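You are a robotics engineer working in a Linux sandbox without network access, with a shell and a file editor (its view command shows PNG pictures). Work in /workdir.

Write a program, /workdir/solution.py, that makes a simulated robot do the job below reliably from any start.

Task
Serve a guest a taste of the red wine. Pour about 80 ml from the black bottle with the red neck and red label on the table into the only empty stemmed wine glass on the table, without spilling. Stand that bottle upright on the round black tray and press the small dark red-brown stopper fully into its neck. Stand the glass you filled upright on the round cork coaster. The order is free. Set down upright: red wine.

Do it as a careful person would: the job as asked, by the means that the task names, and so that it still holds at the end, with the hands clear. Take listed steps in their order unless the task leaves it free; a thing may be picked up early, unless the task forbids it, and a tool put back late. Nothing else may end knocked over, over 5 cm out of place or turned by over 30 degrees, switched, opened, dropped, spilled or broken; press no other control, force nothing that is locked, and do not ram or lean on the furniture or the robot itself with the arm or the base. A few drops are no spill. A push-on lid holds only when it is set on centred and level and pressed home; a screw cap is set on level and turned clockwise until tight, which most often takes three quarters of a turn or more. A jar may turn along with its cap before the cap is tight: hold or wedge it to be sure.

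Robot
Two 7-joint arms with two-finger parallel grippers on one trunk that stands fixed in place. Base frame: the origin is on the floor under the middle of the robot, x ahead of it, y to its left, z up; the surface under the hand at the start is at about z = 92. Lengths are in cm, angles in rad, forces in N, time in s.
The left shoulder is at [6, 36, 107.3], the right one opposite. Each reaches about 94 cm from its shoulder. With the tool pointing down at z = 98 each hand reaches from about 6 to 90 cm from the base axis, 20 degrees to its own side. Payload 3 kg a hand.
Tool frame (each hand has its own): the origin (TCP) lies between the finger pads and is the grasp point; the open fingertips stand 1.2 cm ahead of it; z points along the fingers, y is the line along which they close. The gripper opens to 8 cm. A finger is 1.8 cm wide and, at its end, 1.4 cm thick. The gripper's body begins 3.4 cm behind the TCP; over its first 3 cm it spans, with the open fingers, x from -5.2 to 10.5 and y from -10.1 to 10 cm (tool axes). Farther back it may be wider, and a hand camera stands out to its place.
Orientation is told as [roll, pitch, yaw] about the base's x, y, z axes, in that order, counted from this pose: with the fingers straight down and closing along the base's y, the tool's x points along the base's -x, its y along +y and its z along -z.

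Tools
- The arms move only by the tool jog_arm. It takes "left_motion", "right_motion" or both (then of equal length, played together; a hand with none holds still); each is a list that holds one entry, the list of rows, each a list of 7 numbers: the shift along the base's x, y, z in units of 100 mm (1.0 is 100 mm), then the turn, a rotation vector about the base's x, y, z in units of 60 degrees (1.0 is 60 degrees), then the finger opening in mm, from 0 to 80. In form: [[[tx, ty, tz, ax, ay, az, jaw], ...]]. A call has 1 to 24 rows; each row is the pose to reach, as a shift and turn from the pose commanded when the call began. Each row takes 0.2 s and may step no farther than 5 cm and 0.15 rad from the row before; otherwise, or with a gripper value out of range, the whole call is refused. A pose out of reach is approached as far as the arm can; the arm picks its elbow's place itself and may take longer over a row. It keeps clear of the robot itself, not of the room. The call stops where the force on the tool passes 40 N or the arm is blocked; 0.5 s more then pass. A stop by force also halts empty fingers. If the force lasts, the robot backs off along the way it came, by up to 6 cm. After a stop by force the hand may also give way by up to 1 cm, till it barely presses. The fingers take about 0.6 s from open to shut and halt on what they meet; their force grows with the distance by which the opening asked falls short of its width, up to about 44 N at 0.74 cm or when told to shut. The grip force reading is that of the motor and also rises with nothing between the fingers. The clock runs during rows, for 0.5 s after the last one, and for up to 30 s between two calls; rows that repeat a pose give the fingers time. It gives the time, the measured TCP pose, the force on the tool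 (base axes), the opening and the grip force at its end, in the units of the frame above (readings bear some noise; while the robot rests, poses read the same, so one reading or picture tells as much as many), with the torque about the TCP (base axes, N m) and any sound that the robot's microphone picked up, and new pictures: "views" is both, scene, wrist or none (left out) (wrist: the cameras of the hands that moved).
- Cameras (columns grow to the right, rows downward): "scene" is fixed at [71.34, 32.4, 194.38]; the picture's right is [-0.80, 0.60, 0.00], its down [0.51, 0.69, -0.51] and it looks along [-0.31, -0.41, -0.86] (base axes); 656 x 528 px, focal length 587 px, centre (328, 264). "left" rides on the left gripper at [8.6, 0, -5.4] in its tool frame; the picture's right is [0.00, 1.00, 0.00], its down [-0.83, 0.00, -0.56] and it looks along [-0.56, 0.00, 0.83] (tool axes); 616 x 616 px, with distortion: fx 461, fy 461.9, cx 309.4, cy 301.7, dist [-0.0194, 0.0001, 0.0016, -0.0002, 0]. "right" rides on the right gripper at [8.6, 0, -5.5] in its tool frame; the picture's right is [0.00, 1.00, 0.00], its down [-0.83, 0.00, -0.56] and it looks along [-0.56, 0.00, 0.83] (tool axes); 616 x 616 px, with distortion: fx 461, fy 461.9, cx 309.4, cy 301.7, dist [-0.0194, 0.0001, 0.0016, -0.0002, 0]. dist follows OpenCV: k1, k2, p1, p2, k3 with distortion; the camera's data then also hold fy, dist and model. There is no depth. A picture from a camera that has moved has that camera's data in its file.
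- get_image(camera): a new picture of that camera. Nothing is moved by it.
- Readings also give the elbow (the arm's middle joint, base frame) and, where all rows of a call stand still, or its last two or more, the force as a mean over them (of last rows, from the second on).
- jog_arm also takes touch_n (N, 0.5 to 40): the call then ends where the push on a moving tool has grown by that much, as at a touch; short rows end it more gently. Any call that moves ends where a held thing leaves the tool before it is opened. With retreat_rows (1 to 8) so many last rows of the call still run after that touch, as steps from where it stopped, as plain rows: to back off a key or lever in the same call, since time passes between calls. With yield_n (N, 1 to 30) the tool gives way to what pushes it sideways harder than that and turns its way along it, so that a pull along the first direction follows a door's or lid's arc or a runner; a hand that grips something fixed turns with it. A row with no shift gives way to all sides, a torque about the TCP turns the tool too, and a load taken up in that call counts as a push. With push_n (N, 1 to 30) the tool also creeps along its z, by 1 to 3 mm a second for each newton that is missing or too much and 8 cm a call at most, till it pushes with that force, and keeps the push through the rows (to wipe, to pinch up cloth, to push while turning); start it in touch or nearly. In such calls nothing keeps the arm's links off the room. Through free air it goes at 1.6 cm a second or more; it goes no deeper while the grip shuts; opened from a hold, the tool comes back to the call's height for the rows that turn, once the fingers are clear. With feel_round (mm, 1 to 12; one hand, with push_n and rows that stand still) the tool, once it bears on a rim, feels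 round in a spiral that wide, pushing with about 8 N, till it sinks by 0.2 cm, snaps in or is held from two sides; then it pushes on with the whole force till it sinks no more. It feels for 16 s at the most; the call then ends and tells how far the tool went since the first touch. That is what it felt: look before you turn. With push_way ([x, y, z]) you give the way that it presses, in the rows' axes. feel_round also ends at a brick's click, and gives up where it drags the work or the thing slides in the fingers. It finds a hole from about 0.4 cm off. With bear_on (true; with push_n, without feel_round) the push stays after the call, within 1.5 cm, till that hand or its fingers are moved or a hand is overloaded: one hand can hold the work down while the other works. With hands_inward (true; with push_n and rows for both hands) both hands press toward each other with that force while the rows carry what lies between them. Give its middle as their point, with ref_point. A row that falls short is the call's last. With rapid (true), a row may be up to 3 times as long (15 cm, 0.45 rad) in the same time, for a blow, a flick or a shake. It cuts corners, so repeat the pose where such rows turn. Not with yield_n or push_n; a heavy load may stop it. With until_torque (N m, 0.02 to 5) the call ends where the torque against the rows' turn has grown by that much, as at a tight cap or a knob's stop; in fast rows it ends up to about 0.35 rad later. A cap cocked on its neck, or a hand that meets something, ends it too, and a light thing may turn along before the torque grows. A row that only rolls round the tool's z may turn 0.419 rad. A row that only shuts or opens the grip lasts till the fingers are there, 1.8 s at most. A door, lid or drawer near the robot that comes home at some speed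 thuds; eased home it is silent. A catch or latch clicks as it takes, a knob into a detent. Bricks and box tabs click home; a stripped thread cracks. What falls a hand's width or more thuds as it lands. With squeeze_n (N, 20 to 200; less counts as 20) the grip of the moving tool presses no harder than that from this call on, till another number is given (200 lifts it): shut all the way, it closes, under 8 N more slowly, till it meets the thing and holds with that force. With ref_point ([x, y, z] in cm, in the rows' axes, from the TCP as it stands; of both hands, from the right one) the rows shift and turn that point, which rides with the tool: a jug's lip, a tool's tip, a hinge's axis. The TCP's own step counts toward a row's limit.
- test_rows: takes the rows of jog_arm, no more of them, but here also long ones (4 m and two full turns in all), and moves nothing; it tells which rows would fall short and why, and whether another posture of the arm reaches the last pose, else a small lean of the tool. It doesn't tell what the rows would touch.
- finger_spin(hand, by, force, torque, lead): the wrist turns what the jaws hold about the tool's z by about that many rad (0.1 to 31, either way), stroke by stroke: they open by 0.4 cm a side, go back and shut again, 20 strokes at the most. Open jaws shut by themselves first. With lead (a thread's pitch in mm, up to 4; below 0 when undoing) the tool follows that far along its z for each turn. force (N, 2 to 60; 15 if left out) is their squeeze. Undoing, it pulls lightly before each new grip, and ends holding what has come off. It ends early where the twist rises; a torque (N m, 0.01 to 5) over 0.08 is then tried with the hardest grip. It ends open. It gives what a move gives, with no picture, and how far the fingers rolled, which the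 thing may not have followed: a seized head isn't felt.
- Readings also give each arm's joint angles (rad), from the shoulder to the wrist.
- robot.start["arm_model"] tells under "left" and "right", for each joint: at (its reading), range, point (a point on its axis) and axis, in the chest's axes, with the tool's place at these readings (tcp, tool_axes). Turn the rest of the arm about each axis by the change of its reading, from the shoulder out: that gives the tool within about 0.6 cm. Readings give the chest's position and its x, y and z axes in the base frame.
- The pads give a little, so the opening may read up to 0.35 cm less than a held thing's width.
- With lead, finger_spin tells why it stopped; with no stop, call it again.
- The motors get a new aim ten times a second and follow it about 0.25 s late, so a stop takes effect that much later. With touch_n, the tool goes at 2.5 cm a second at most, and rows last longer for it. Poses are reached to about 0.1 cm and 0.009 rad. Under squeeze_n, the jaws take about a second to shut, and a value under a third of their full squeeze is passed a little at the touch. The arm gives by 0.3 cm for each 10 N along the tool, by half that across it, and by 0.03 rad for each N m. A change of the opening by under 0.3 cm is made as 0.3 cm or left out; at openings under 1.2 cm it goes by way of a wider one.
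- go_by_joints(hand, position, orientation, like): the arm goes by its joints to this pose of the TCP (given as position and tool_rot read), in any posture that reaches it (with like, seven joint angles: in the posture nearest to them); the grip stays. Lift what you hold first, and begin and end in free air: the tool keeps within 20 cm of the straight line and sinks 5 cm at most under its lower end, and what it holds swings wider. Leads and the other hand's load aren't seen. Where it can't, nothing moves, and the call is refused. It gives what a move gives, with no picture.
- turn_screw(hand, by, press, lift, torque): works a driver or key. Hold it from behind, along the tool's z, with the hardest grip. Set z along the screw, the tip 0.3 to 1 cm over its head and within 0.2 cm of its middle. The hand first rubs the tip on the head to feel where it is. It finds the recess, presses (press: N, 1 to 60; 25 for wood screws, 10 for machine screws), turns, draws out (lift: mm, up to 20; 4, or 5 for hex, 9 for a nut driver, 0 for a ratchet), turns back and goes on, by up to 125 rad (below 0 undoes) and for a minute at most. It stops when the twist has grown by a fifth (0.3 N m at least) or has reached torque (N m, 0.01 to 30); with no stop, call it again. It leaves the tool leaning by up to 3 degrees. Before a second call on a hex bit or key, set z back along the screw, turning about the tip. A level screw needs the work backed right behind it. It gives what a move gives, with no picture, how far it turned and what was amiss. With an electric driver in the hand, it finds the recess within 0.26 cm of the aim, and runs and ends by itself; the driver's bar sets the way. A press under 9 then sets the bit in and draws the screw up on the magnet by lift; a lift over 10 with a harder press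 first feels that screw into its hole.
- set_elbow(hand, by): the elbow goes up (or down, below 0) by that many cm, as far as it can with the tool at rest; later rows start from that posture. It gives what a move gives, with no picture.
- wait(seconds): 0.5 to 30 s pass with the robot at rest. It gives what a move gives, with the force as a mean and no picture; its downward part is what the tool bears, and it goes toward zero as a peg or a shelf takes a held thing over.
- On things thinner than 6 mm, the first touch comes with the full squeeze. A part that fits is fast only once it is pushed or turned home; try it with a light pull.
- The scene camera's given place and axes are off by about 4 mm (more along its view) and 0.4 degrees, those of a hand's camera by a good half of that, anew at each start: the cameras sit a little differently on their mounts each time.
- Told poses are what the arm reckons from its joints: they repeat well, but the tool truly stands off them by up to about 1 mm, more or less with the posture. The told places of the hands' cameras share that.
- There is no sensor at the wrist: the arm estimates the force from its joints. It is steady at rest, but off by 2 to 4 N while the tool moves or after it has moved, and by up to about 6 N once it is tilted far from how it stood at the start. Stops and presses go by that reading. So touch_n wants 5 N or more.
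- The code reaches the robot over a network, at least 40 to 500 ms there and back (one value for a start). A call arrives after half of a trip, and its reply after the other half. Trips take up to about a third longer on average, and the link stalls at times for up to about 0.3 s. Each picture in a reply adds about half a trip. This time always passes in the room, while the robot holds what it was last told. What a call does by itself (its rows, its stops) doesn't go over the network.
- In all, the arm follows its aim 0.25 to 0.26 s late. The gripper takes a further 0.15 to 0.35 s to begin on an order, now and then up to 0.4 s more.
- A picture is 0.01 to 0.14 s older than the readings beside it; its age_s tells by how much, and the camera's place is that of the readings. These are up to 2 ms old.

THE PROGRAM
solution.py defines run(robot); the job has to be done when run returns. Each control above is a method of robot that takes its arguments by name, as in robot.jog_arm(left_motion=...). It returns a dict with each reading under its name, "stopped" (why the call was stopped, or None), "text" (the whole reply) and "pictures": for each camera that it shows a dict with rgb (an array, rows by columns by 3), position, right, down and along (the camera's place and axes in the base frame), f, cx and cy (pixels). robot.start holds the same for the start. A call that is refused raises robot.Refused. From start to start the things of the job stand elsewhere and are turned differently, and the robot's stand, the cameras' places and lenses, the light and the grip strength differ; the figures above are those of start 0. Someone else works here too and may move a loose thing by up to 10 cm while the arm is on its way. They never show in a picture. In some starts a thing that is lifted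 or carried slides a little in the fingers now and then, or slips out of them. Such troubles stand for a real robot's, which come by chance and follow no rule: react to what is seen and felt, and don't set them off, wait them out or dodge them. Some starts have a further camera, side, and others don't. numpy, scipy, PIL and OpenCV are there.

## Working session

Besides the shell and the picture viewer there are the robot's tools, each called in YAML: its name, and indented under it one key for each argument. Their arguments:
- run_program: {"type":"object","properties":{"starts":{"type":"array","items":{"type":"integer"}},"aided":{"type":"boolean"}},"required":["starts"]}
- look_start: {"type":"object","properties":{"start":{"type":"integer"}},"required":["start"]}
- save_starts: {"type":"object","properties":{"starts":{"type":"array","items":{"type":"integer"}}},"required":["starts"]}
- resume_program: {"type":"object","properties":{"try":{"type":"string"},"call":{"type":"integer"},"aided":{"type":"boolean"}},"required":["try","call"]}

Start 0 reads:
clock: 0.0
left_position: [39.74, 10.53, 140.16]
left_tool_rot: [0.002, 0.0, 0.002]
left_wrist_force: [0.0, 0.0, 0.0]
left_ft_torque: [0.0, 0.0, 0.0]
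left_grip_width: 8.0
left_grasp_force: 0.0
left_joint angles: [0.433, -0.253, 0.164, 1.47, 0.042, 1.923, 0.609]
left_elbow: [5.4, 34.81, 139.9]
right_position: [44.47, -19.29, 141.72]
right_tool_rot: [-0.002, -0.002, 0.0]
right_wrist_force: [0.0, 0.0, 0.0]
right_ft_torque: [0.0, 0.0, 0.0]
right_grip_width: 8.0
right_grasp_force: 0.0
right_joint angles: [0.182, -0.232, 0.176, 1.4, 0.042, 1.969, 0.37]
right_elbow: [6.41, -34.5, 139.9]
chest position: [0.01, 0.01, 107.3]
chest axes: [[1.0, -0.0002, 0.0], [0.0002, 1.0, 0.0], [0.0, 0.0, 1.0]]
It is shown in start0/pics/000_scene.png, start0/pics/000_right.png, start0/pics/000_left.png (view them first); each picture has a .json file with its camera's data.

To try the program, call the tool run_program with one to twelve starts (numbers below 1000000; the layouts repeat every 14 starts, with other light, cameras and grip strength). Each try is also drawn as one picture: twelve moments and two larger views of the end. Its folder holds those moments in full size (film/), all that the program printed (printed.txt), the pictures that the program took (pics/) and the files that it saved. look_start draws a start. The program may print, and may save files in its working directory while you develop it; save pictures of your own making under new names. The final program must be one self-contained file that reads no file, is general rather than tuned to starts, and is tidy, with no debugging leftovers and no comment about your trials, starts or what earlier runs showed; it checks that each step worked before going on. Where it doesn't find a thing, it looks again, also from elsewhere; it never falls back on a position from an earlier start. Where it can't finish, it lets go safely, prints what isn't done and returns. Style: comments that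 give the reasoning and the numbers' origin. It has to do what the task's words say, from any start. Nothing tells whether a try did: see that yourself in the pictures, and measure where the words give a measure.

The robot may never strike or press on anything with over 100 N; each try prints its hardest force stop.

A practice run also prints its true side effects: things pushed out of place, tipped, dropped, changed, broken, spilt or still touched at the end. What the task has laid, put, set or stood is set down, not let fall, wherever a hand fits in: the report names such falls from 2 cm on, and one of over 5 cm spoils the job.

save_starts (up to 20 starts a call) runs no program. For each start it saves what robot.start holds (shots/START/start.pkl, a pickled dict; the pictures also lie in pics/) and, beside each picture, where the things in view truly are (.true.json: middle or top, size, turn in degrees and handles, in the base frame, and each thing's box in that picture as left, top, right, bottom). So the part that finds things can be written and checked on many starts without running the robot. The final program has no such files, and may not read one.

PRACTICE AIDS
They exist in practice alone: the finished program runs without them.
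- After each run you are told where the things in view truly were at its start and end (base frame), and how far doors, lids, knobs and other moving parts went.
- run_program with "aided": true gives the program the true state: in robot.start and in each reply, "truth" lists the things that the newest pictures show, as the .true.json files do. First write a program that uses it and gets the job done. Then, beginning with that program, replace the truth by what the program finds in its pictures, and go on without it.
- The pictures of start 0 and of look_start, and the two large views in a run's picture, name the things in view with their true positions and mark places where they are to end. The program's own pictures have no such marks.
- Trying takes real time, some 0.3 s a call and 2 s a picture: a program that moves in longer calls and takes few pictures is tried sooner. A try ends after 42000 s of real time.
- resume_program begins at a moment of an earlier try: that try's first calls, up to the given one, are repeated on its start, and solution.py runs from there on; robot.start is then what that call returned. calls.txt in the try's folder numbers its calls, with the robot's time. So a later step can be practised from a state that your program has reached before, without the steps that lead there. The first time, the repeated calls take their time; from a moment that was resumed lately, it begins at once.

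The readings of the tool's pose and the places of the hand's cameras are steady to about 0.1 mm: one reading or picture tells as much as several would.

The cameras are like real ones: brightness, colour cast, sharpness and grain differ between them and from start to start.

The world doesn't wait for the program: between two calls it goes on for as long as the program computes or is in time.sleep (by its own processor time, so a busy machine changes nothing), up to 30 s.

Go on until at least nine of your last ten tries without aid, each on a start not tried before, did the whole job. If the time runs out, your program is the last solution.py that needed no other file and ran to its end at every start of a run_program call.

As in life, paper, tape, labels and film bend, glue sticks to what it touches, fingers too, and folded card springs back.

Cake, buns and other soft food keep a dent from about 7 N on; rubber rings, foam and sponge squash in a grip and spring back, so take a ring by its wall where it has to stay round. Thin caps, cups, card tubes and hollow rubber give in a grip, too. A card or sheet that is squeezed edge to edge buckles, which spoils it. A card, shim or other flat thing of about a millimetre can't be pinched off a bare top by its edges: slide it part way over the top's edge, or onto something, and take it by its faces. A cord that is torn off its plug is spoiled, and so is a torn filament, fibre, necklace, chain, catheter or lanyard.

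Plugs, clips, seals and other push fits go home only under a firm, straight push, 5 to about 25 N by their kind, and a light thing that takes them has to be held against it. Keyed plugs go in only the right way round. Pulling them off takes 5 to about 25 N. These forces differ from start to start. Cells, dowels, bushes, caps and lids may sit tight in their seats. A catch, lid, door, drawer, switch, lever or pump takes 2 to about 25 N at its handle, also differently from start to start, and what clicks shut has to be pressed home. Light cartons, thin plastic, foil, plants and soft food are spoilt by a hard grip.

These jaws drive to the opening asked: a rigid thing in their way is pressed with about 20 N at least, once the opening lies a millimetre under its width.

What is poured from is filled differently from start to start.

```bash
cd /workdir; ls -laR . | head -60; cat start0/pics/*.json; nproc; free -g; python3 -c "import cv2, numpy, scipy; print(cv2.__version__, numpy.__version__, scipy.__version__)"; pip list 2>/dev/null
```

```text
.:
total 16
drwxr-xr-x  4 agent agent 4096 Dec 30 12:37 .
drwxr-xr-x 22 root  root  4096 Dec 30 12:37 ..
drwxr-xr-x  2 agent agent 4096 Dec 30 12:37 pics
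drwxr-xr-x  3 agent agent 4096 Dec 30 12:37 start0

./pics:
total 8
drwxr-xr-x 2 agent agent 4096 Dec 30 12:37 .
drwxr-xr-x 4 agent agent 4096 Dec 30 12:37 ..

./start0:
total 12
drwxr-xr-x 3 agent agent 4096 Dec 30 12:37 .
drwxr-xr-x 4 agent agent 4096 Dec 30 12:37 ..
drwxr-xr-x 2 agent agent 4096 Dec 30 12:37 pics

./start0/pics:
total 1564
drwxr-xr-x 2 agent agent   4096 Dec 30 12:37 .
drwxr-xr-x 3 agent agent   4096 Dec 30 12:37 ..
-rw-r--r-- 1 agent agent    270 Jan  1  1970 000_left.json
-rw-r--r-- 1 agent agent 533219 Jan  1  1970 000_left.png
-rw-r--r-- 1 agent agent    274 Jan  1  1970 000_right.json
-rw-r--r-- 1 agent agent 586350 Jan  1  1970 000_right.png
-rw-r--r-- 1 agent agent    194 Jan  1  1970 000_scene.json
-rw-r--r-- 1 agent agent 453631 Jan  1  1970 000_scene.png
{"position": [31.15, 10.45, 145.76], "right": [-0.0024, 1.0, 0.0017], "down": [0.8267, 0.001, 0.5626], "along": [0.5626, 0.0028, -0.8267], "f": 461.0, "cx": 309.4, "cy": 301.7, "fy": 461.9, "dist": [-0.0194, 0.0001, 0.0016, -0.0002, 0], "model": "radial", "age_s": 0.05}{"position": [35.94, -19.44, 147.22], "right": [-0.001, 1.0, -0.0015], "down": [0.8259, 0.0017, 0.5639], "along": [0.5639, -0.0008, -0.8259], "f": 461.0, "cx": 309.4, "cy": 301.7, "fy": 461.9, "dist": [-0.0194, 0.0001, 0.0016, -0.0002, 0], "model": "radial", "age_s": 0.035}{"position": [71.34, 32.4, 194.38], "right": [-0.803, 0.5959, 0.0], "down": [0.5109, 0.6884, -0.5149], "along": [-0.3068, -0.4135, -0.8573], "f": 587.3, "cx": 328.0, "cy": 264.0, "age_s": 0.042}2
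               total        used        free      shared  buff/cache   available
Mem:               3           0           3           0           0           3
Swap:              0           0           0
4.12.0 2.3.5 1.16.1
```

View /workdir/start0/pics/000_scene.png

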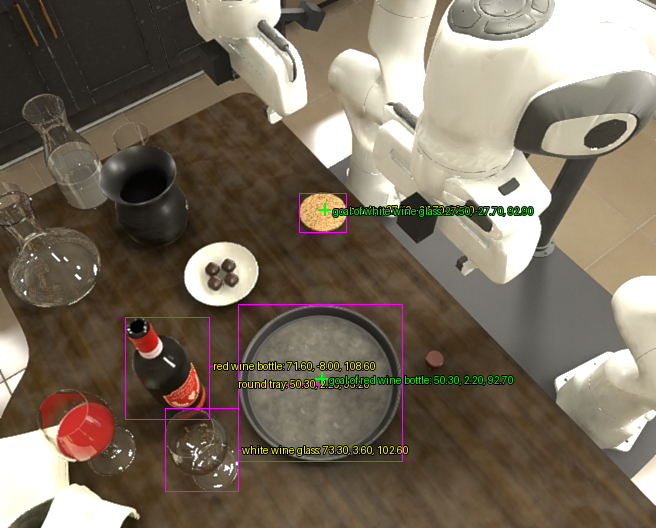

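View /workdir/start0/pics/000_right.png

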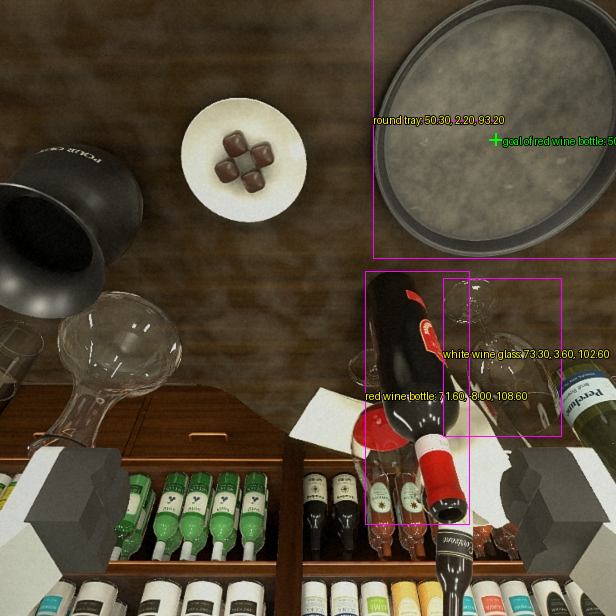

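View /workdir/start0/pics/000_left.png

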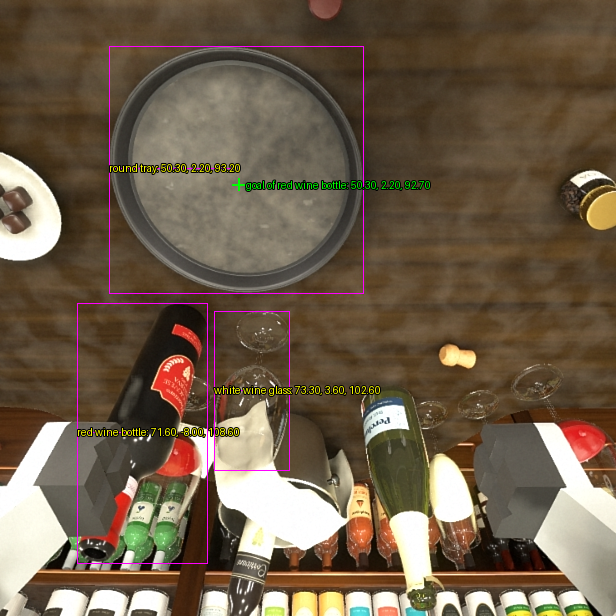

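save_starts:
  starts: [0,1,2,3,4,5,6,7,8,9,10,11,12,13]

```text
shots/0: start.pkl, pics/000_scene.true.json, pics/000_right.true.json, pics/000_left.true.json
shots/1: start.pkl, pics/000_scene.true.json, pics/000_right.true.json, pics/000_left.true.json
shots/2: start.pkl, pics/000_scene.true.json, pics/000_right.true.json, pics/000_left.true.json, pics/000_side.true.json
shots/3: start.pkl, pics/000_scene.true.json, pics/000_right.true.json, pics/000_left.true.json, pics/000_side.true.json
shots/4: start.pkl, pics/000_scene.true.json, pics/000_right.true.json, pics/000_left.true.json, pics/000_side.true.json
shots/5: start.pkl, pics/000_scene.true.json, pics/000_right.true.json, pics/000_left.true.json, pics/000_side.true.json
shots/6: start.pkl, pics/000_scene.true.json, pics/000_right.true.json, pics/000_left.true.json
shots/7: start.pkl, pics/000_scene.true.json, pics/000_right.true.json, pics/000_left.true.json, pics/000_side.true.json
shots/8: start.pkl, pics/000_scene.true.json, pics/000_right.true.json, pics/000_left.true.json, pics/000_side.true.json
shots/9: start.pkl, pics/000_scene.true.json, pics/000_right.true.json, pics/000_left.true.json, pics/000_side.true.json
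shots/10: start.pkl, pics/000_scene.true.json, pics/000_right.true.json, pics/000_left.true.json, pics/000_side.true.json
shots/11: start.pkl, pics/000_scene.true.json, pics/000_right.true.json, pics/000_left.true.json
shots/12: start.pkl, pics/000_scene.true.json, pics/000_right.true.json, pics/000_left.true.json
shots/13: start.pkl, pics/000_scene.true.json, pics/000_right.true.json, pics/000_left.true.json, pics/000_side.true.json
```

```bash
cd /workdir; ls -R . | head -80
```

```text
.:
pics
shots
start0

./pics:

./shots:
0
1
10
11
12
13
2
3
4
5
6
7
8
9

./shots/0:
pics
start.pkl

./shots/0/pics:
000_left.json
000_left.png
000_left.true.json
000_right.json
000_right.png
000_right.true.json
000_scene.json
000_scene.png
000_scene.true.json

./shots/1:
pics
start.pkl

./shots/1/pics:
000_left.json
000_left.png
000_left.true.json
000_right.json
000_right.png
000_right.true.json
000_scene.json
000_scene.png
000_scene.true.json

./shots/10:
pics
start.pkl

./shots/10/pics:
000_left.json
000_left.png
000_left.true.json
000_right.json
000_right.png
000_right.true.json
000_scene.json
000_scene.png
000_scene.true.json
000_side.json
000_side.png
000_side.true.json

./shots/11:
pics
start.pkl

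./shots/11/pics:
000_left.json
000_left.png
000_left.true.json
000_right.json
```

```bash
cd /workdir; cat shots/0/pics/000_scene.true.json; echo; cat shots/0/pics/000_left.true.json; echo; python3 -c "
import pickle
s=pickle.load(open('shots/0/start.pkl','rb'))
for k,v in s.items():
    if k=='pictures':
        for c,p in v.items(): print(c,{a:(b if a!='rgb' else b.shape) for a,b in p.items()})
    else: print(k,':',v)
"
python3 - <<'E'
from PIL import Image
ims=[Image.open(f'/workdir/shots/{i}/pics/000_scene.png') for i in range(14)]
print([i.size for i in ims])
for n,grp in enumerate([range(0,6),range(6,12),range(12,14)]):
    W=Image.new('RGB',(656*3,528*2))
    for k,i in enumerate(grp): W.paste(ims[i],((k%3)*656,(k//3)*528))
    W.save(f'/workdir/m{n}.png')
E
```

```text
{"time_s": 0.0, "things": [{"name": "red wine bottle", "centre": [71.6, -8.0, 108.6], "size": [7.6, 7.6, 33.3], "yaw": -160.0, "tilt": 0, "foot_top_z": [92.0, 125.3], "box": [125, 317, 209, 419]}, {"name": "white wine glass", "centre": [73.3, 3.6, 102.6], "size": [8.6, 8.4, 21.2], "yaw": -91.0, "tilt": 0, "foot_top_z": [92.0, 113.2], "box": [165, 408, 238, 491]}, {"name": "round tray", "centre": [50.3, 2.2, 93.2], "size": [29.0, 29.0, 2.4], "yaw": -88.0, "tilt": 0, "foot_top_z": [92.0, 94.4], "box": [238, 304, 402, 461]}, {"name": "coaster", "centre": [27.5, -27.7, 92.3], "size": [10.0, 10.0, 0.6], "yaw": 16.0, "tilt": 0, "foot_top_z": [92.0, 92.6], "box": [299, 193, 346, 232]}]}
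{"time_s": 0.0, "things": [{"name": "red wine bottle", "centre": [71.6, -8.0, 108.6], "size": [7.6, 7.6, 33.3], "yaw": -160.0, "tilt": 0, "foot_top_z": [92.0, 125.3], "box": [77, 303, 207, 563]}, {"name": "white wine glass", "centre": [73.3, 3.6, 102.6], "size": [8.6, 8.4, 21.2], "yaw": -91.0, "tilt": 0, "foot_top_z": [92.0, 113.2], "box": [214, 311, 289, 470]}, {"name": "round tray", "centre": [50.3, 2.2, 93.2], "size": [29.0, 29.0, 2.4], "yaw": -88.0, "tilt": 0, "foot_top_z": [92.0, 94.4], "box": [109, 46, 363, 293]}, {"name": "coaster", "centre": [27.5, -27.7, 92.3], "size": [10.0, 10.0, 0.6], "yaw": 16.0, "tilt": 0, "foot_top_z": [92.0, 92.6]}]}
stopped : None
text : clock: 0.0
left_position: [39.74, 10.53, 140.16]
left_tool_rot: [0.002, 0.0, 0.002]
left_wrist_force: [0.0, 0.0, 0.0]
left_ft_torque: [0.0, 0.0, 0.0]
left_grip_width: 8.0
left_grasp_force: 0.0
left_joint angles: [0.433, -0.253, 0.164, 1.47, 0.042, 1.923, 0.609]
left_elbow: [5.4, 34.81, 139.9]
right_position: [44.47, -19.29, 141.72]
right_tool_rot: [-0.002, -0.002, 0.0]
right_wrist_force: [0.0, 0.0, 0.0]
right_ft_torque: [0.0, 0.0, 0.0]
right_grip_width: 8.0
right_grasp_force: 0.0
right_joint angles: [0.182, -0.232, 0.176, 1.4, 0.042, 1.969, 0.37]
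right_elbow: [6.41, -34.5, 139.9]
chest position: [0.01, 0.01, 107.3]
chest axes: [[1.0, -0.0002, 0.0], [0.0002, 1.0, 0.0], [0.0, 0.0, 1.0]]
clock : 0.0
left_position : [39.74, 10.53, 140.16]
left_tool_rot : [0.002, 0.0, 0.002]
left_wrist_force : [0.0, 0.0, 0.0]
left_ft_torque : [0.0, 0.0, 0.0]
left_grip_width : 8.0
left_grasp_force : 0.0
left_joint angles : [0.433, -0.253, 0.164, 1.47, 0.042, 1.923, 0.609]
left_elbow : [5.4, 34.81, 139.9]
right_position : [44.47, -19.29, 141.72]
right_tool_rot : [-0.002, -0.002, 0.0]
right_wrist_force : [0.0, 0.0, 0.0]
right_ft_torque : [0.0, 0.0, 0.0]
right_grip_width : 8.0
right_grasp_force : 0.0
right_joint angles : [0.182, -0.232, 0.176, 1.4, 0.042, 1.969, 0.37]
right_elbow : [6.41, -34.5, 139.9]
chest position : [0.01, 0.01, 107.3]
chest axes : [[1.0, -0.0002, 0.0], [0.0002, 1.0, 0.0], [0.0, 0.0, 1.0]]
scene {'position': array([ 71.34,  32.4 , 194.38]), 'right': array([-0.803 ,  0.5959,  0.    ]), 'down': array([ 0.5109,  0.6884, -0.5149]), 'along': array([-0.3068, -0.4135, -0.8573]), 'f': 587.3, 'cx': 328.0, 'cy': 264.0, 'age_s': 0.042, 'rgb': (528, 656, 3)}
right {'position': array([ 35.94, -19.44, 147.22]), 'right': array([-0.001 ,  1.    , -0.0015]), 'down': array([0.8259, 0.0017, 0.5639]), 'along': array([ 5.639e-01, -8.000e-04, -8.259e-01]), 'f': 461.0, 'cx': 309.4, 'cy': 301.7, 'fy': 461.9, 'dist': array([-0.0194,  0.0001,  0.0016, -0.0002,  0.    ]), 'model': 'radial', 'age_s': 0.035, 'rgb': (616, 616, 3)}
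left {'position': array([ 31.15,  10.45, 145.76]), 'right': array([-0.0024,  1.    ,  0.0017]), 'down': array([0.8267, 0.001 , 0.5626]), 'along': array([ 0.5626,  0.0028, -0.8267]), 'f': 461.0, 'cx': 309.4, 'cy': 301.7, 'fy': 461.9, 'dist': array([-0.0194,  0.0001,  0.0016, -0.0002,  0.    ]), 'model': 'radial', 'age_s': 0.05, 'rgb': (616, 616, 3)}
arm_model : {'left': {'at': [0.43267, -0.25255, 0.16493, 1.46887, 0.04189, 1.92283, 0.60842], 'range': [[-2.86234, 2.86234], [-1.72788, 1.72788], [-2.86234, 2.86234], [0.10472, 3.03687], [-2.86234, 2.86234], [-0.57596, 3.12414], [-3.64774, 2.07694]], 'point': [[6.0, 36.0, 0.0], [6.0, 36.0, 0.0], [-1.17, 39.31, 30.6], [5.42, 34.78, 32.63], [32.5, 15.52, 53.57], [32.5, 15.52, 53.57], [39.73, 10.52, 42.86]], 'axis': [[0.0, 0.0, -1.0], [0.4193, 0.9078, 0.0], [0.2268, -0.1047, -0.9683], [0.5579, 0.8289, 0.041], [-0.7711, 0.536, -0.3437], [0.5703, 0.8214, 0.0016], [0.0001, -0.002, 1.0]], 'slides': [False, False, False, False, False, False, False], 'tcp': [39.72, 10.54, 32.86], 'tool_axes': [[-1.0, -0.0016, 0.0001], [-0.0016, 1.0, 0.002], [-0.0001, 0.002, -1.0]]}, 'right': {'at': [0.18099, -0.23178, 0.17698, 1.39975, 0.04224, 1.96908, 0.36931], 'range': [[-2.86234, 2.86234], [-1.72788, 1.72788], [-2.86234, 2.86234], [0.10472, 3.03687], [-2.86234, 2.86234], [-0.57596, 3.12414], [-3.64774, 2.07694]], 'point': [[6.0, -36.0, 0.0], [6.0, -36.0, 0.0], [-1.14, -37.31, 30.76], [6.38, -34.46, 32.62], [36.25, -22.47, 55.13], [36.25, -22.47, 55.13], [44.47, -19.3, 44.43]], 'axis': [[0.0, 0.0, 1.0], [-0.18, 0.9837, 0.0], [-0.2259, -0.0413, 0.9733], [-0.3457, 0.9375, -0.0404], [0.859, 0.3336, 0.3883], [-0.3614, 0.9324, -0.0016], [0.0012, -0.0012, -1.0]], 'slides': [False, False, False, False, False, False, False], 'tcp': [44.48, -19.31, 34.43], 'tool_axes':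 [[-1.0, -0.0005, -0.0012], [-0.0005, 1.0, -0.0012], [0.0012, -0.0012, -1.0]]}}
[(656, 528), (656, 528), (656, 528), (656, 528), (656, 528), (656, 528), (656, 528), (656, 528), (656, 528), (656, 528), (656, 528), (656, 528), (656, 528), (656, 528)]
```

View /workdir/m0.png

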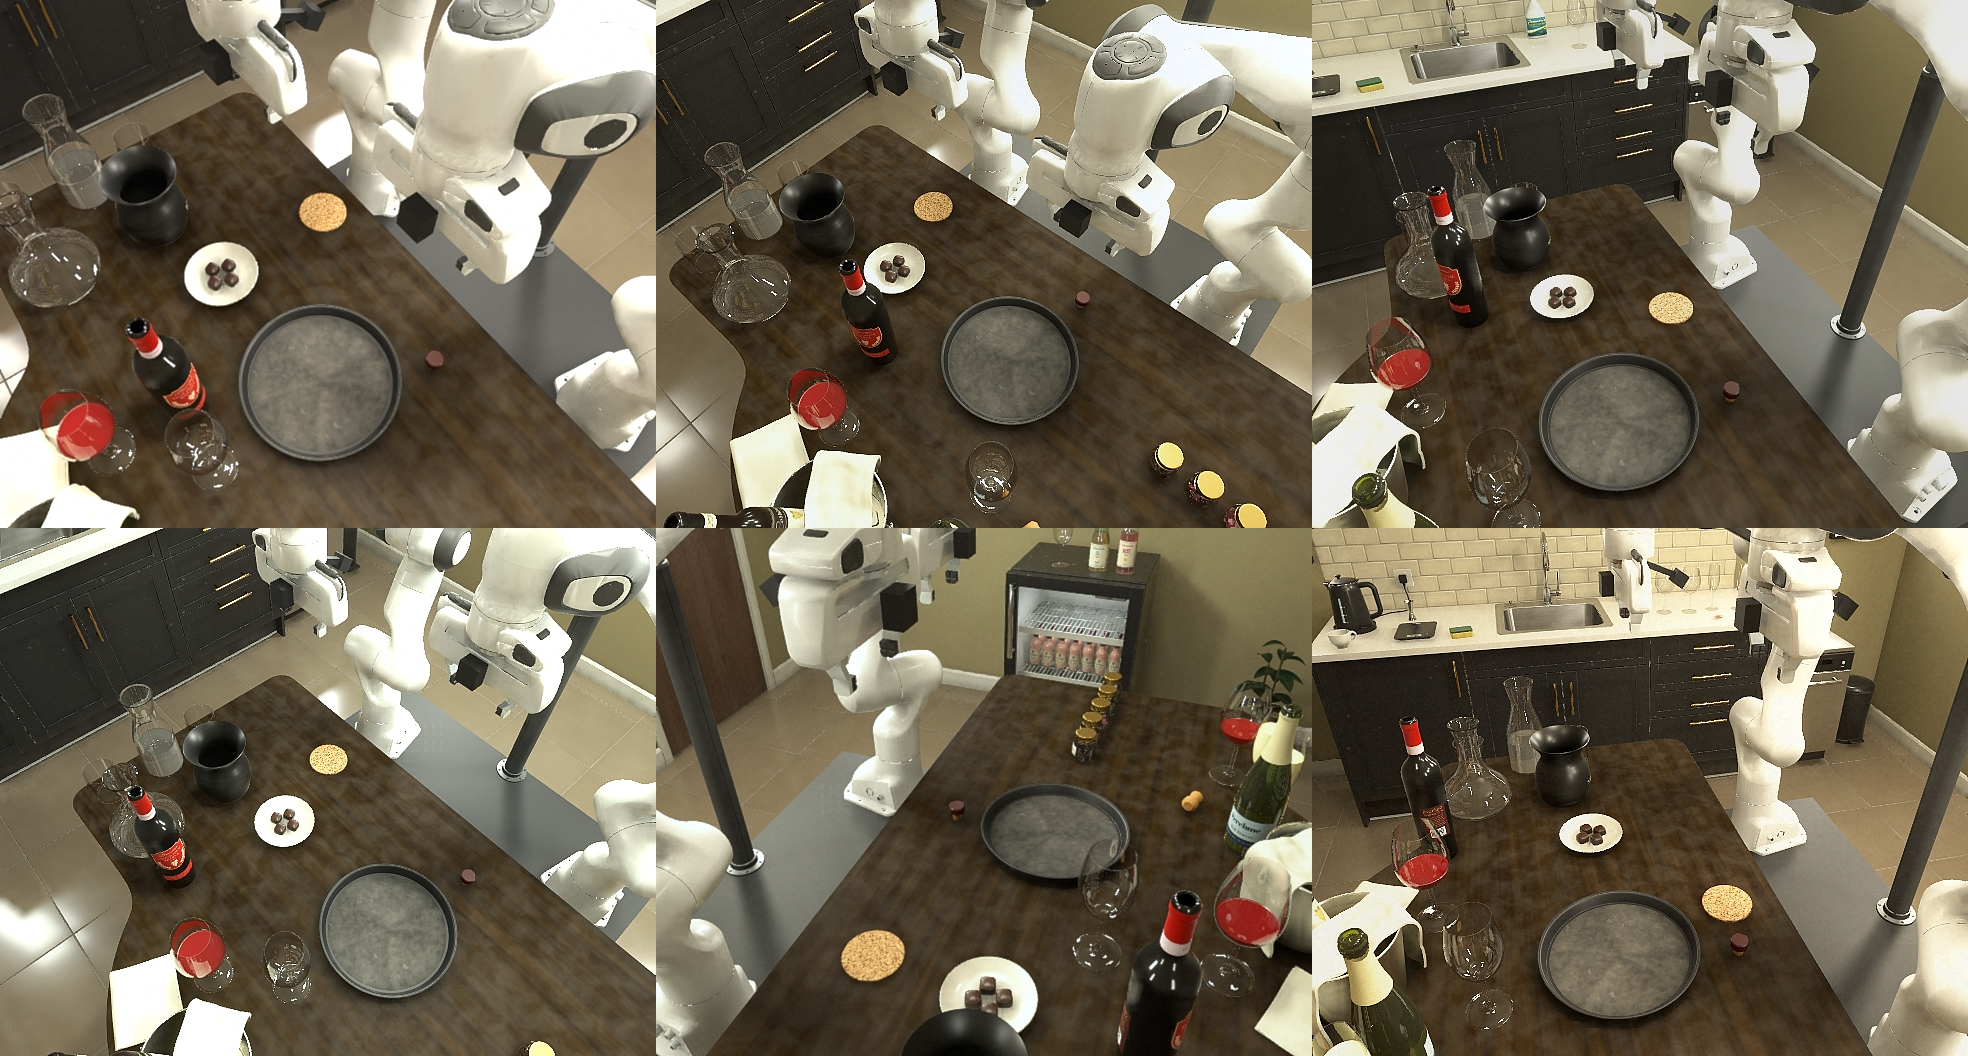

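View /workdir/m1.png

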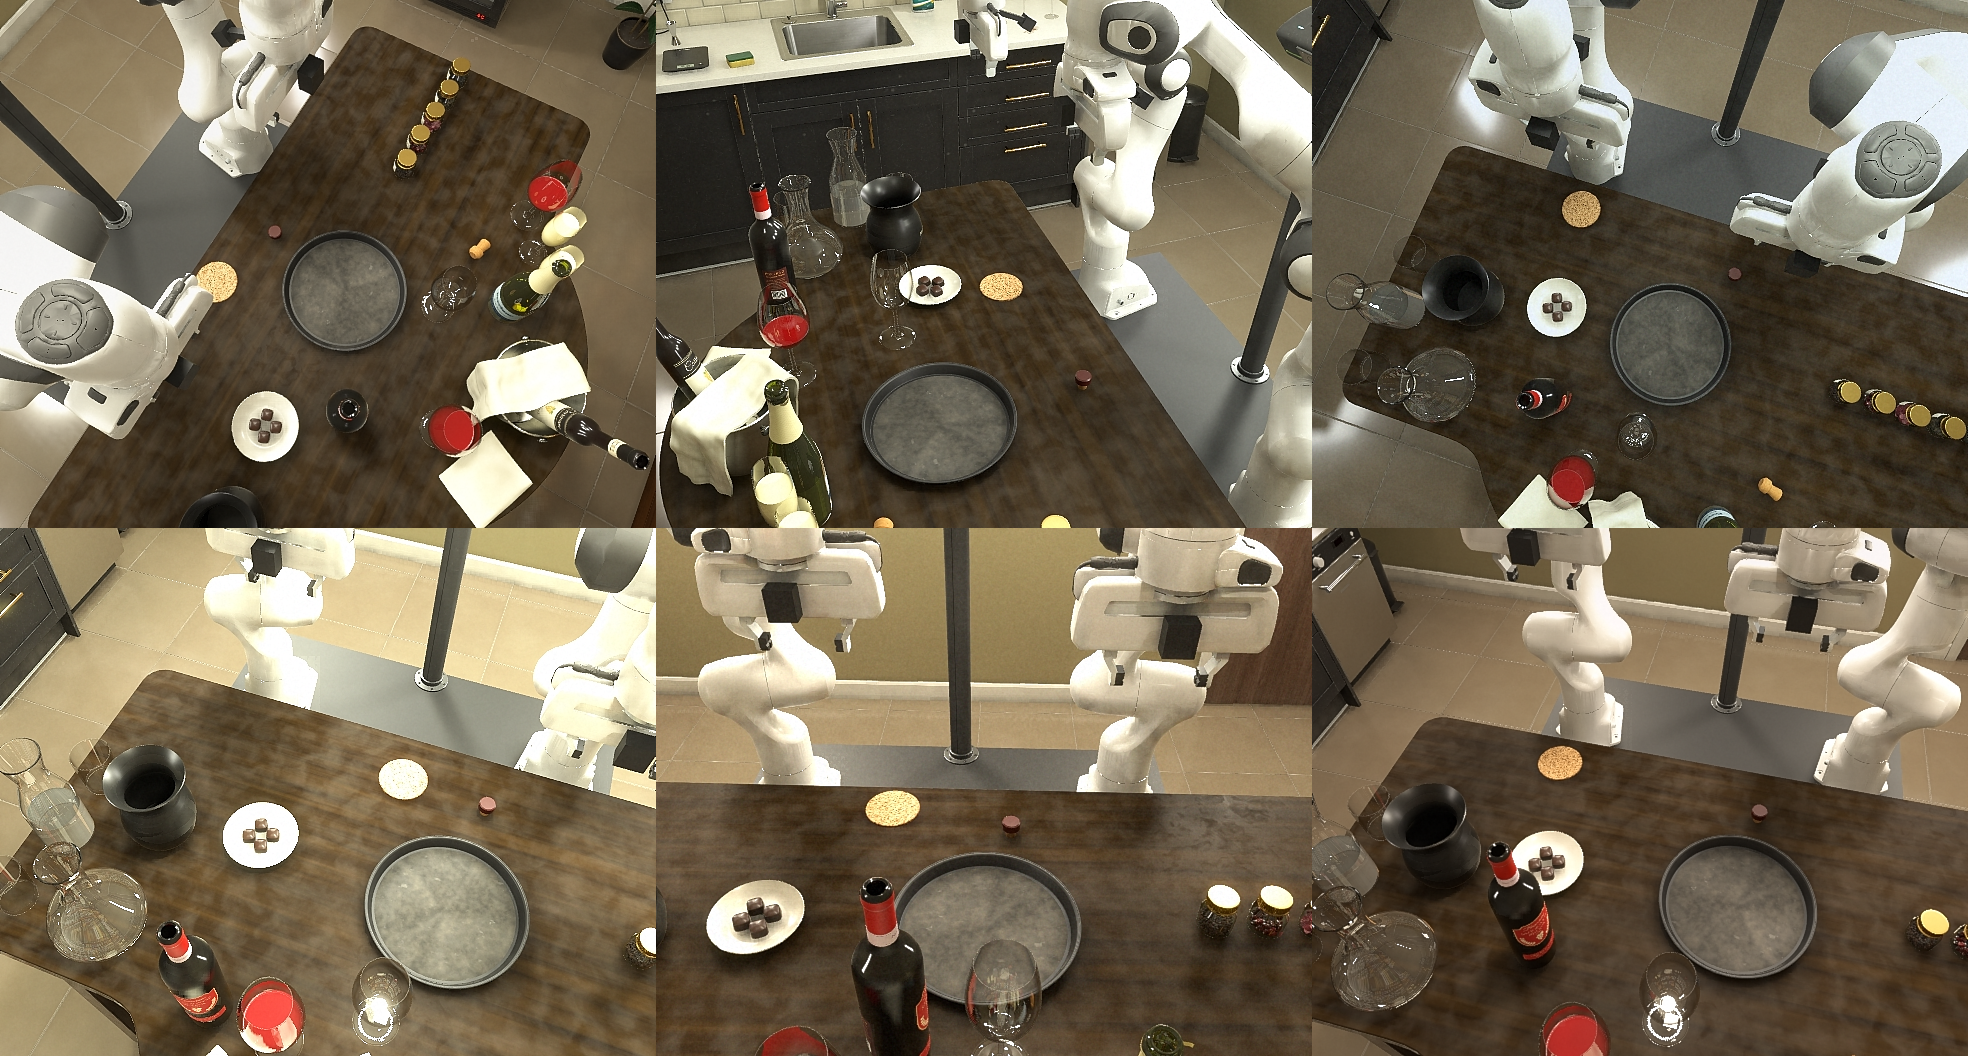

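```bash
cd /workdir; python3 - <<'E'
import json,pickle,glob
for i in range(14):
    s=pickle.load(open(f'shots/{i}/start.pkl','rb'))
    T={}
    for f in glob.glob(f'shots/{i}/pics/*.true.json'):
        for t in json.load(open(f))['things']: T[t['name']]=t
    print(i,'L',s['left_position'],'R',s['right_position'],'chest',s['chest position'],'scene',s['pictures']['scene']['position'],s['pictures']['scene']['f'], 'side' in s['pictures'] and s['pictures']['side']['position'])
    for n,t in T.items(): print('    ',n,t['centre'],t['size'],t['yaw'],t['foot_top_z'])
E
```

```text
0 L [39.74, 10.53, 140.16] R [44.47, -19.29, 141.72] chest [0.01, 0.01, 107.3] scene [ 71.34  32.4  194.38] 587.3 False
     red wine bottle [71.6, -8.0, 108.6] [7.6, 7.6, 33.3] -160.0 [92.0, 125.3]
     white wine glass [73.3, 3.6, 102.6] [8.6, 8.4, 21.2] -91.0 [92.0, 113.2]
     round tray [50.3, 2.2, 93.2] [29.0, 29.0, 2.4] -88.0 [92.0, 94.4]
     coaster [27.5, -27.7, 92.3] [10.0, 10.0, 0.6] 16.0 [92.0, 92.6]
1 L [46.3, 14.43, 136.39] R [43.4, -21.57, 139.12] chest [0.01, 0.0, 107.29] scene [ 89.93  33.01 194.6 ] 516.3 False
     red wine bottle [69.3, -14.4, 108.6] [7.6, 7.6, 33.3] 117.0 [92.0, 125.3]
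     white wine glass [75.7, 21.6, 102.6] [8.6, 8.4, 21.2] 25.0 [92.0, 113.2]
     round tray [53.2, 8.0, 93.2] [29.0, 29.0, 2.4] -90.0 [92.0, 94.4]
     coaster [32.8, -33.7, 92.3] [10.0, 10.0, 0.6] 66.0 [92.0, 92.6]
     red wine stopper [32.0, 12.0, 93.7] [3.2, 3.2, 3.4] -90.0 [92.0, 95.4]
2 L [32.18, 9.73, 144.4] R [36.7, -18.43, 143.79] chest [-0.01, 0.01, 107.29] scene [ 73.35  67.05 177.61] 534.0 [111.67 -30.57 177.11]
     red wine bottle [72.9, -25.3, 108.6] [7.6, 7.6, 33.3] 119.0 [92.0, 125.3]
     white wine glass [75.1, 23.5, 102.6] [8.6, 8.4, 21.2] -114.0 [92.0, 113.2]
     round tray [53.3, 13.0, 93.2] [29.0, 29.0, 2.4] -90.0 [92.0, 94.4]
     coaster [31.5, -9.4, 92.3] [10.0, 10.0, 0.6] 16.0 [92.0, 92.6]
3 L [33.11, 5.87, 143.54] R [39.24, -28.5, 141.15] chest [-0.0, -0.0, 107.32] scene [ 87.32  32.77 198.17] 508.2 [106.54 -34.18 187.77]
     red wine bottle [79.3, -27.3, 108.6] [7.6, 7.6, 33.3] 174.0 [92.0, 125.3]
     white wine glass [75.5, 8.1, 102.6] [8.6, 8.4, 21.2] -151.0 [92.0, 113.2]
     round tray [53.3, 13.0, 93.2] [29.0, 29.0, 2.4] -90.0 [92.0, 94.4]
     coaster [32.0, -29.7, 92.3] [10.0, 10.0, 0.6] -23.0 [92.0, 92.6]
4 L [33.07, 5.86, 142.02] R [39.84, -27.72, 144.99] chest [0.01, 0.0, 107.29] scene [ 71.81 -78.94 172.2 ] 620.3 [103.86  53.19 172.2 ]
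     red wine bottle [75.7, -30.0, 108.6] [7.6, 7.6, 33.3] 93.0 [92.0, 125.3]
     white wine glass [66.1, -11.9, 102.6] [8.6, 8.4, 21.2] -97.0 [92.0, 113.2]
     round tray [52.1, 13.6, 93.2] [29.0, 29.0, 2.4] -7.0 [92.0, 94.4]
     coaster [32.8, -25.3, 92.3] [10.0, 10.0, 0.6] 139.0 [92.0, 92.6]
5 L [31.05, 12.79, 145.93] R [43.48, -21.49, 142.43] chest [0.02, 0.01, 107.28] scene [ 64.85  80.87 173.82] 567.8 [129.77  14.96 173.82]
     red wine bottle [86.4, -24.0, 108.6] [7.6, 7.6, 33.3] 18.0 [92.0, 125.3]
     white wine glass [76.3, 19.1, 102.6] [8.6, 8.4, 21.2] -9.0 [92.0, 113.2]
     round tray [53.3, 13.0, 93.2] [29.0, 29.0, 2.4] -90.0 [92.0, 94.4]
     coaster [29.8, 5.0, 92.3] [10.0, 10.0, 0.6] -130.0 [92.0, 92.6]
6 L [37.16, 17.46, 144.93] R [42.55, -23.36, 139.36] chest [0.01, 0.01, 107.3] scene [ 65.2  -19.88 206.98] 499.5 False
     red wine bottle [66.5, -16.3, 108.6] [7.6, 7.6, 33.3] -115.0 [92.0, 125.3]
     white wine glass [74.1, 15.4, 102.6] [8.6, 8.4, 21.2] 90.0 [92.0, 113.2]
     round tray [53.2, 8.0, 93.2] [29.0, 29.0, 2.4] -90.0 [92.0, 94.4]
     coaster [25.7, -5.0, 92.3] [10.0, 10.0, 0.6] -57.0 [92.0, 92.6]
7 L [33.5, 1.33, 143.82] R [38.83, -35.92, 144.34] chest [0.0, 0.01, 107.29] scene [ 81.94  95.77 199.49] 725.3 [ 86.13 -79.37 178.68]
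     red wine bottle [86.1, -34.3, 108.6] [7.6, 7.6, 33.3] -3.0 [92.0, 125.3]
     white wine glass [63.9, -18.6, 102.6] [8.6, 8.4, 21.2] -98.0 [92.0, 113.2]
     round tray [61.6, 7.7, 93.2] [29.0, 29.0, 2.4] -92.0 [92.0, 94.4]
     coaster [37.1, -27.6, 92.3] [10.0, 10.0, 0.6] -89.0 [92.0, 92.6]
8 L [38.9, 13.1, 142.64] R [33.6, -23.6, 146.55] chest [0.0, 0.01, 107.31] scene [ 63.15  -2.03 207.26] 469.3 [   3.68 -125.05  151.08]
     red wine bottle [72.4, -19.7, 108.6] [7.6, 7.6, 33.3] 147.0 [92.0, 125.3]
     white wine glass [74.0, 0.4, 102.6] [8.6, 8.4, 21.2] -90.0 [92.0, 113.2]
     round tray [52.7, 1.9, 93.2] [29.0, 29.0, 2.4] -177.0 [92.0, 94.4]
     coaster [26.9, -30.2, 92.3] [10.0, 10.0, 0.6] 35.0 [92.0, 92.6]
9 L [51.47, 32.63, 139.23] R [38.07, -15.39, 141.58] chest [0.01, 0.0, 107.3] scene [104.95  16.91 198.86] 631.1 [104.97  84.08 213.42]
     red wine bottle [85.0, -11.7, 108.6] [7.6, 7.6, 33.3] 113.0 [92.0, 125.3]
     white wine glass [77.7, 14.5, 102.6] [8.6, 8.4, 21.2] -5.0 [92.0, 113.2]
     round tray [55.3, 20.0, 93.2] [29.0, 29.0, 2.4] 94.0 [92.0, 94.4]
     coaster [30.2, 4.6, 92.3] [10.0, 10.0, 0.6] -132.0 [92.0, 92.6]
10 L [53.05, 26.8, 136.38] R [46.45, -13.99, 136.43] chest [-0.0, -0.01, 107.3] scene [116.03   9.87 170.93] 640.2 [ 35.5   80.7  170.95]
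     red wine bottle [75.0, -1.8, 108.6] [7.6, 7.6, 33.3] -163.0 [92.0, 125.3]
     white wine glass [74.5, 10.6, 102.6] [8.6, 8.4, 21.2] 169.0 [92.0, 113.2]
     round tray [53.2, 8.0, 93.2] [29.0, 29.0, 2.4] -90.0 [92.0, 94.4]
     coaster [25.9, -10.0, 92.3] [10.0, 10.0, 0.6] 151.0 [92.0, 92.6]
     jar lid [51.2, 43.3, 98.1] [4.6, 4.6, 1.3] -96.0 [97.4, 98.7]
     dark chocolate [52.1, -24.9, 93.3] [2.7, 2.7, 1.7] 109.0 [92.5, 94.2]
     aroma jar [51.2, 43.3, 95.2] [5.4, 5.4, 6.4] -96.0 [92.0, 98.4]
11 L [39.95, 9.45, 139.36] R [40.46, -26.83, 144.0] chest [0.01, -0.0, 107.29] scene [107.73   4.2  187.2 ] 549.8 False
     red wine bottle [74.7, -23.2, 108.6] [7.6, 7.6, 33.3] 151.0 [92.0, 125.3]
     white wine glass [81.2, 1.8, 102.6] [8.6, 8.4, 21.2] -96.0 [92.0, 113.2]
     round tray [57.8, 10.2, 93.2] [29.0, 29.0, 2.4] -103.0 [92.0, 94.4]
     coaster [32.0, -33.2, 92.3] [10.0, 10.0, 0.6] 31.0 [92.0, 92.6]
12 L [44.87, 18.4, 141.0] R [46.62, -13.32, 136.44] chest [0.02, 0.0, 107.31] scene [ 87.22  30.28 193.92] 525.4 False
     red wine bottle [55.4, -7.1, 108.6] [7.6, 7.6, 33.3] 81.0 [92.0, 125.3]
     white wine glass [74.4, 17.9, 102.6] [8.6, 8.4, 21.2] 101.0 [92.0, 113.2]
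     round tray [51.1, 14.4, 93.2] [29.0, 29.0, 2.4] -87.0 [92.0, 94.4]
     coaster [28.1, -17.6, 92.3] [10.0, 10.0, 0.6] -154.0 [92.0, 92.6]
     dark chocolate [55.1, -21.1, 93.3] [2.7, 2.7, 1.7] 23.0 [92.5, 94.2]
     small dish [53.0, -22.0, 93.0] [14.4, 14.0, 2.0] -90.0 [92.0, 94.0]
13 L [39.98, 9.25, 138.54] R [41.21, -30.96, 142.75] chest [-0.0, -0.02, 107.3] scene [140.99  44.7  192.57] 725.3 [ 84.1  -77.18 223.8 ]
     red wine bottle [79.5, -30.0, 108.6] [7.6, 7.6, 33.3] -169.0 [92.0, 125.3]
     white wine glass [70.7, -13.5, 102.6] [8.6, 8.4, 21.2] 153.0 [92.0, 113.2]
     round tray [53.2, 8.0, 93.2] [29.0, 29.0, 2.4] -90.0 [92.0, 94.4]
     coaster [33.5, -30.2, 92.3] [10.0, 10.0, 0.6] -45.0 [92.0, 92.6]
```

```bash
cd /workdir; python3 - <<'E'
from PIL import Image
import os
for n,grp in enumerate([range(1,4),range(4,7),range(7,10),range(10,13)]):
    W=Image.new('RGB',(616*3,616*2))
    for k,i in enumerate(grp):
        W.paste(Image.open(f'shots/{i}/pics/000_left.png'),(k*616,0))
        W.paste(Image.open(f'shots/{i}/pics/000_right.png'),(k*616,616))
    W.save(f'/workdir/w{n}.png')
ims=[Image.open(f'shots/{i}/pics/000_side.png') for i in range(14) if os.path.exists(f'shots/{i}/pics/000_side.png')]
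print([i.size for i in ims])
W=Image.new('RGB',(656*3,528*3))
for k,i in enumerate(ims): W.paste(i,((k%3)*656,(k//3)*528))
W.save('s0.png')
E
```

```text
[(704, 392), (704, 392), (704, 392), (704, 392), (704, 392), (704, 392), (704, 392), (704, 392), (704, 392)]
```

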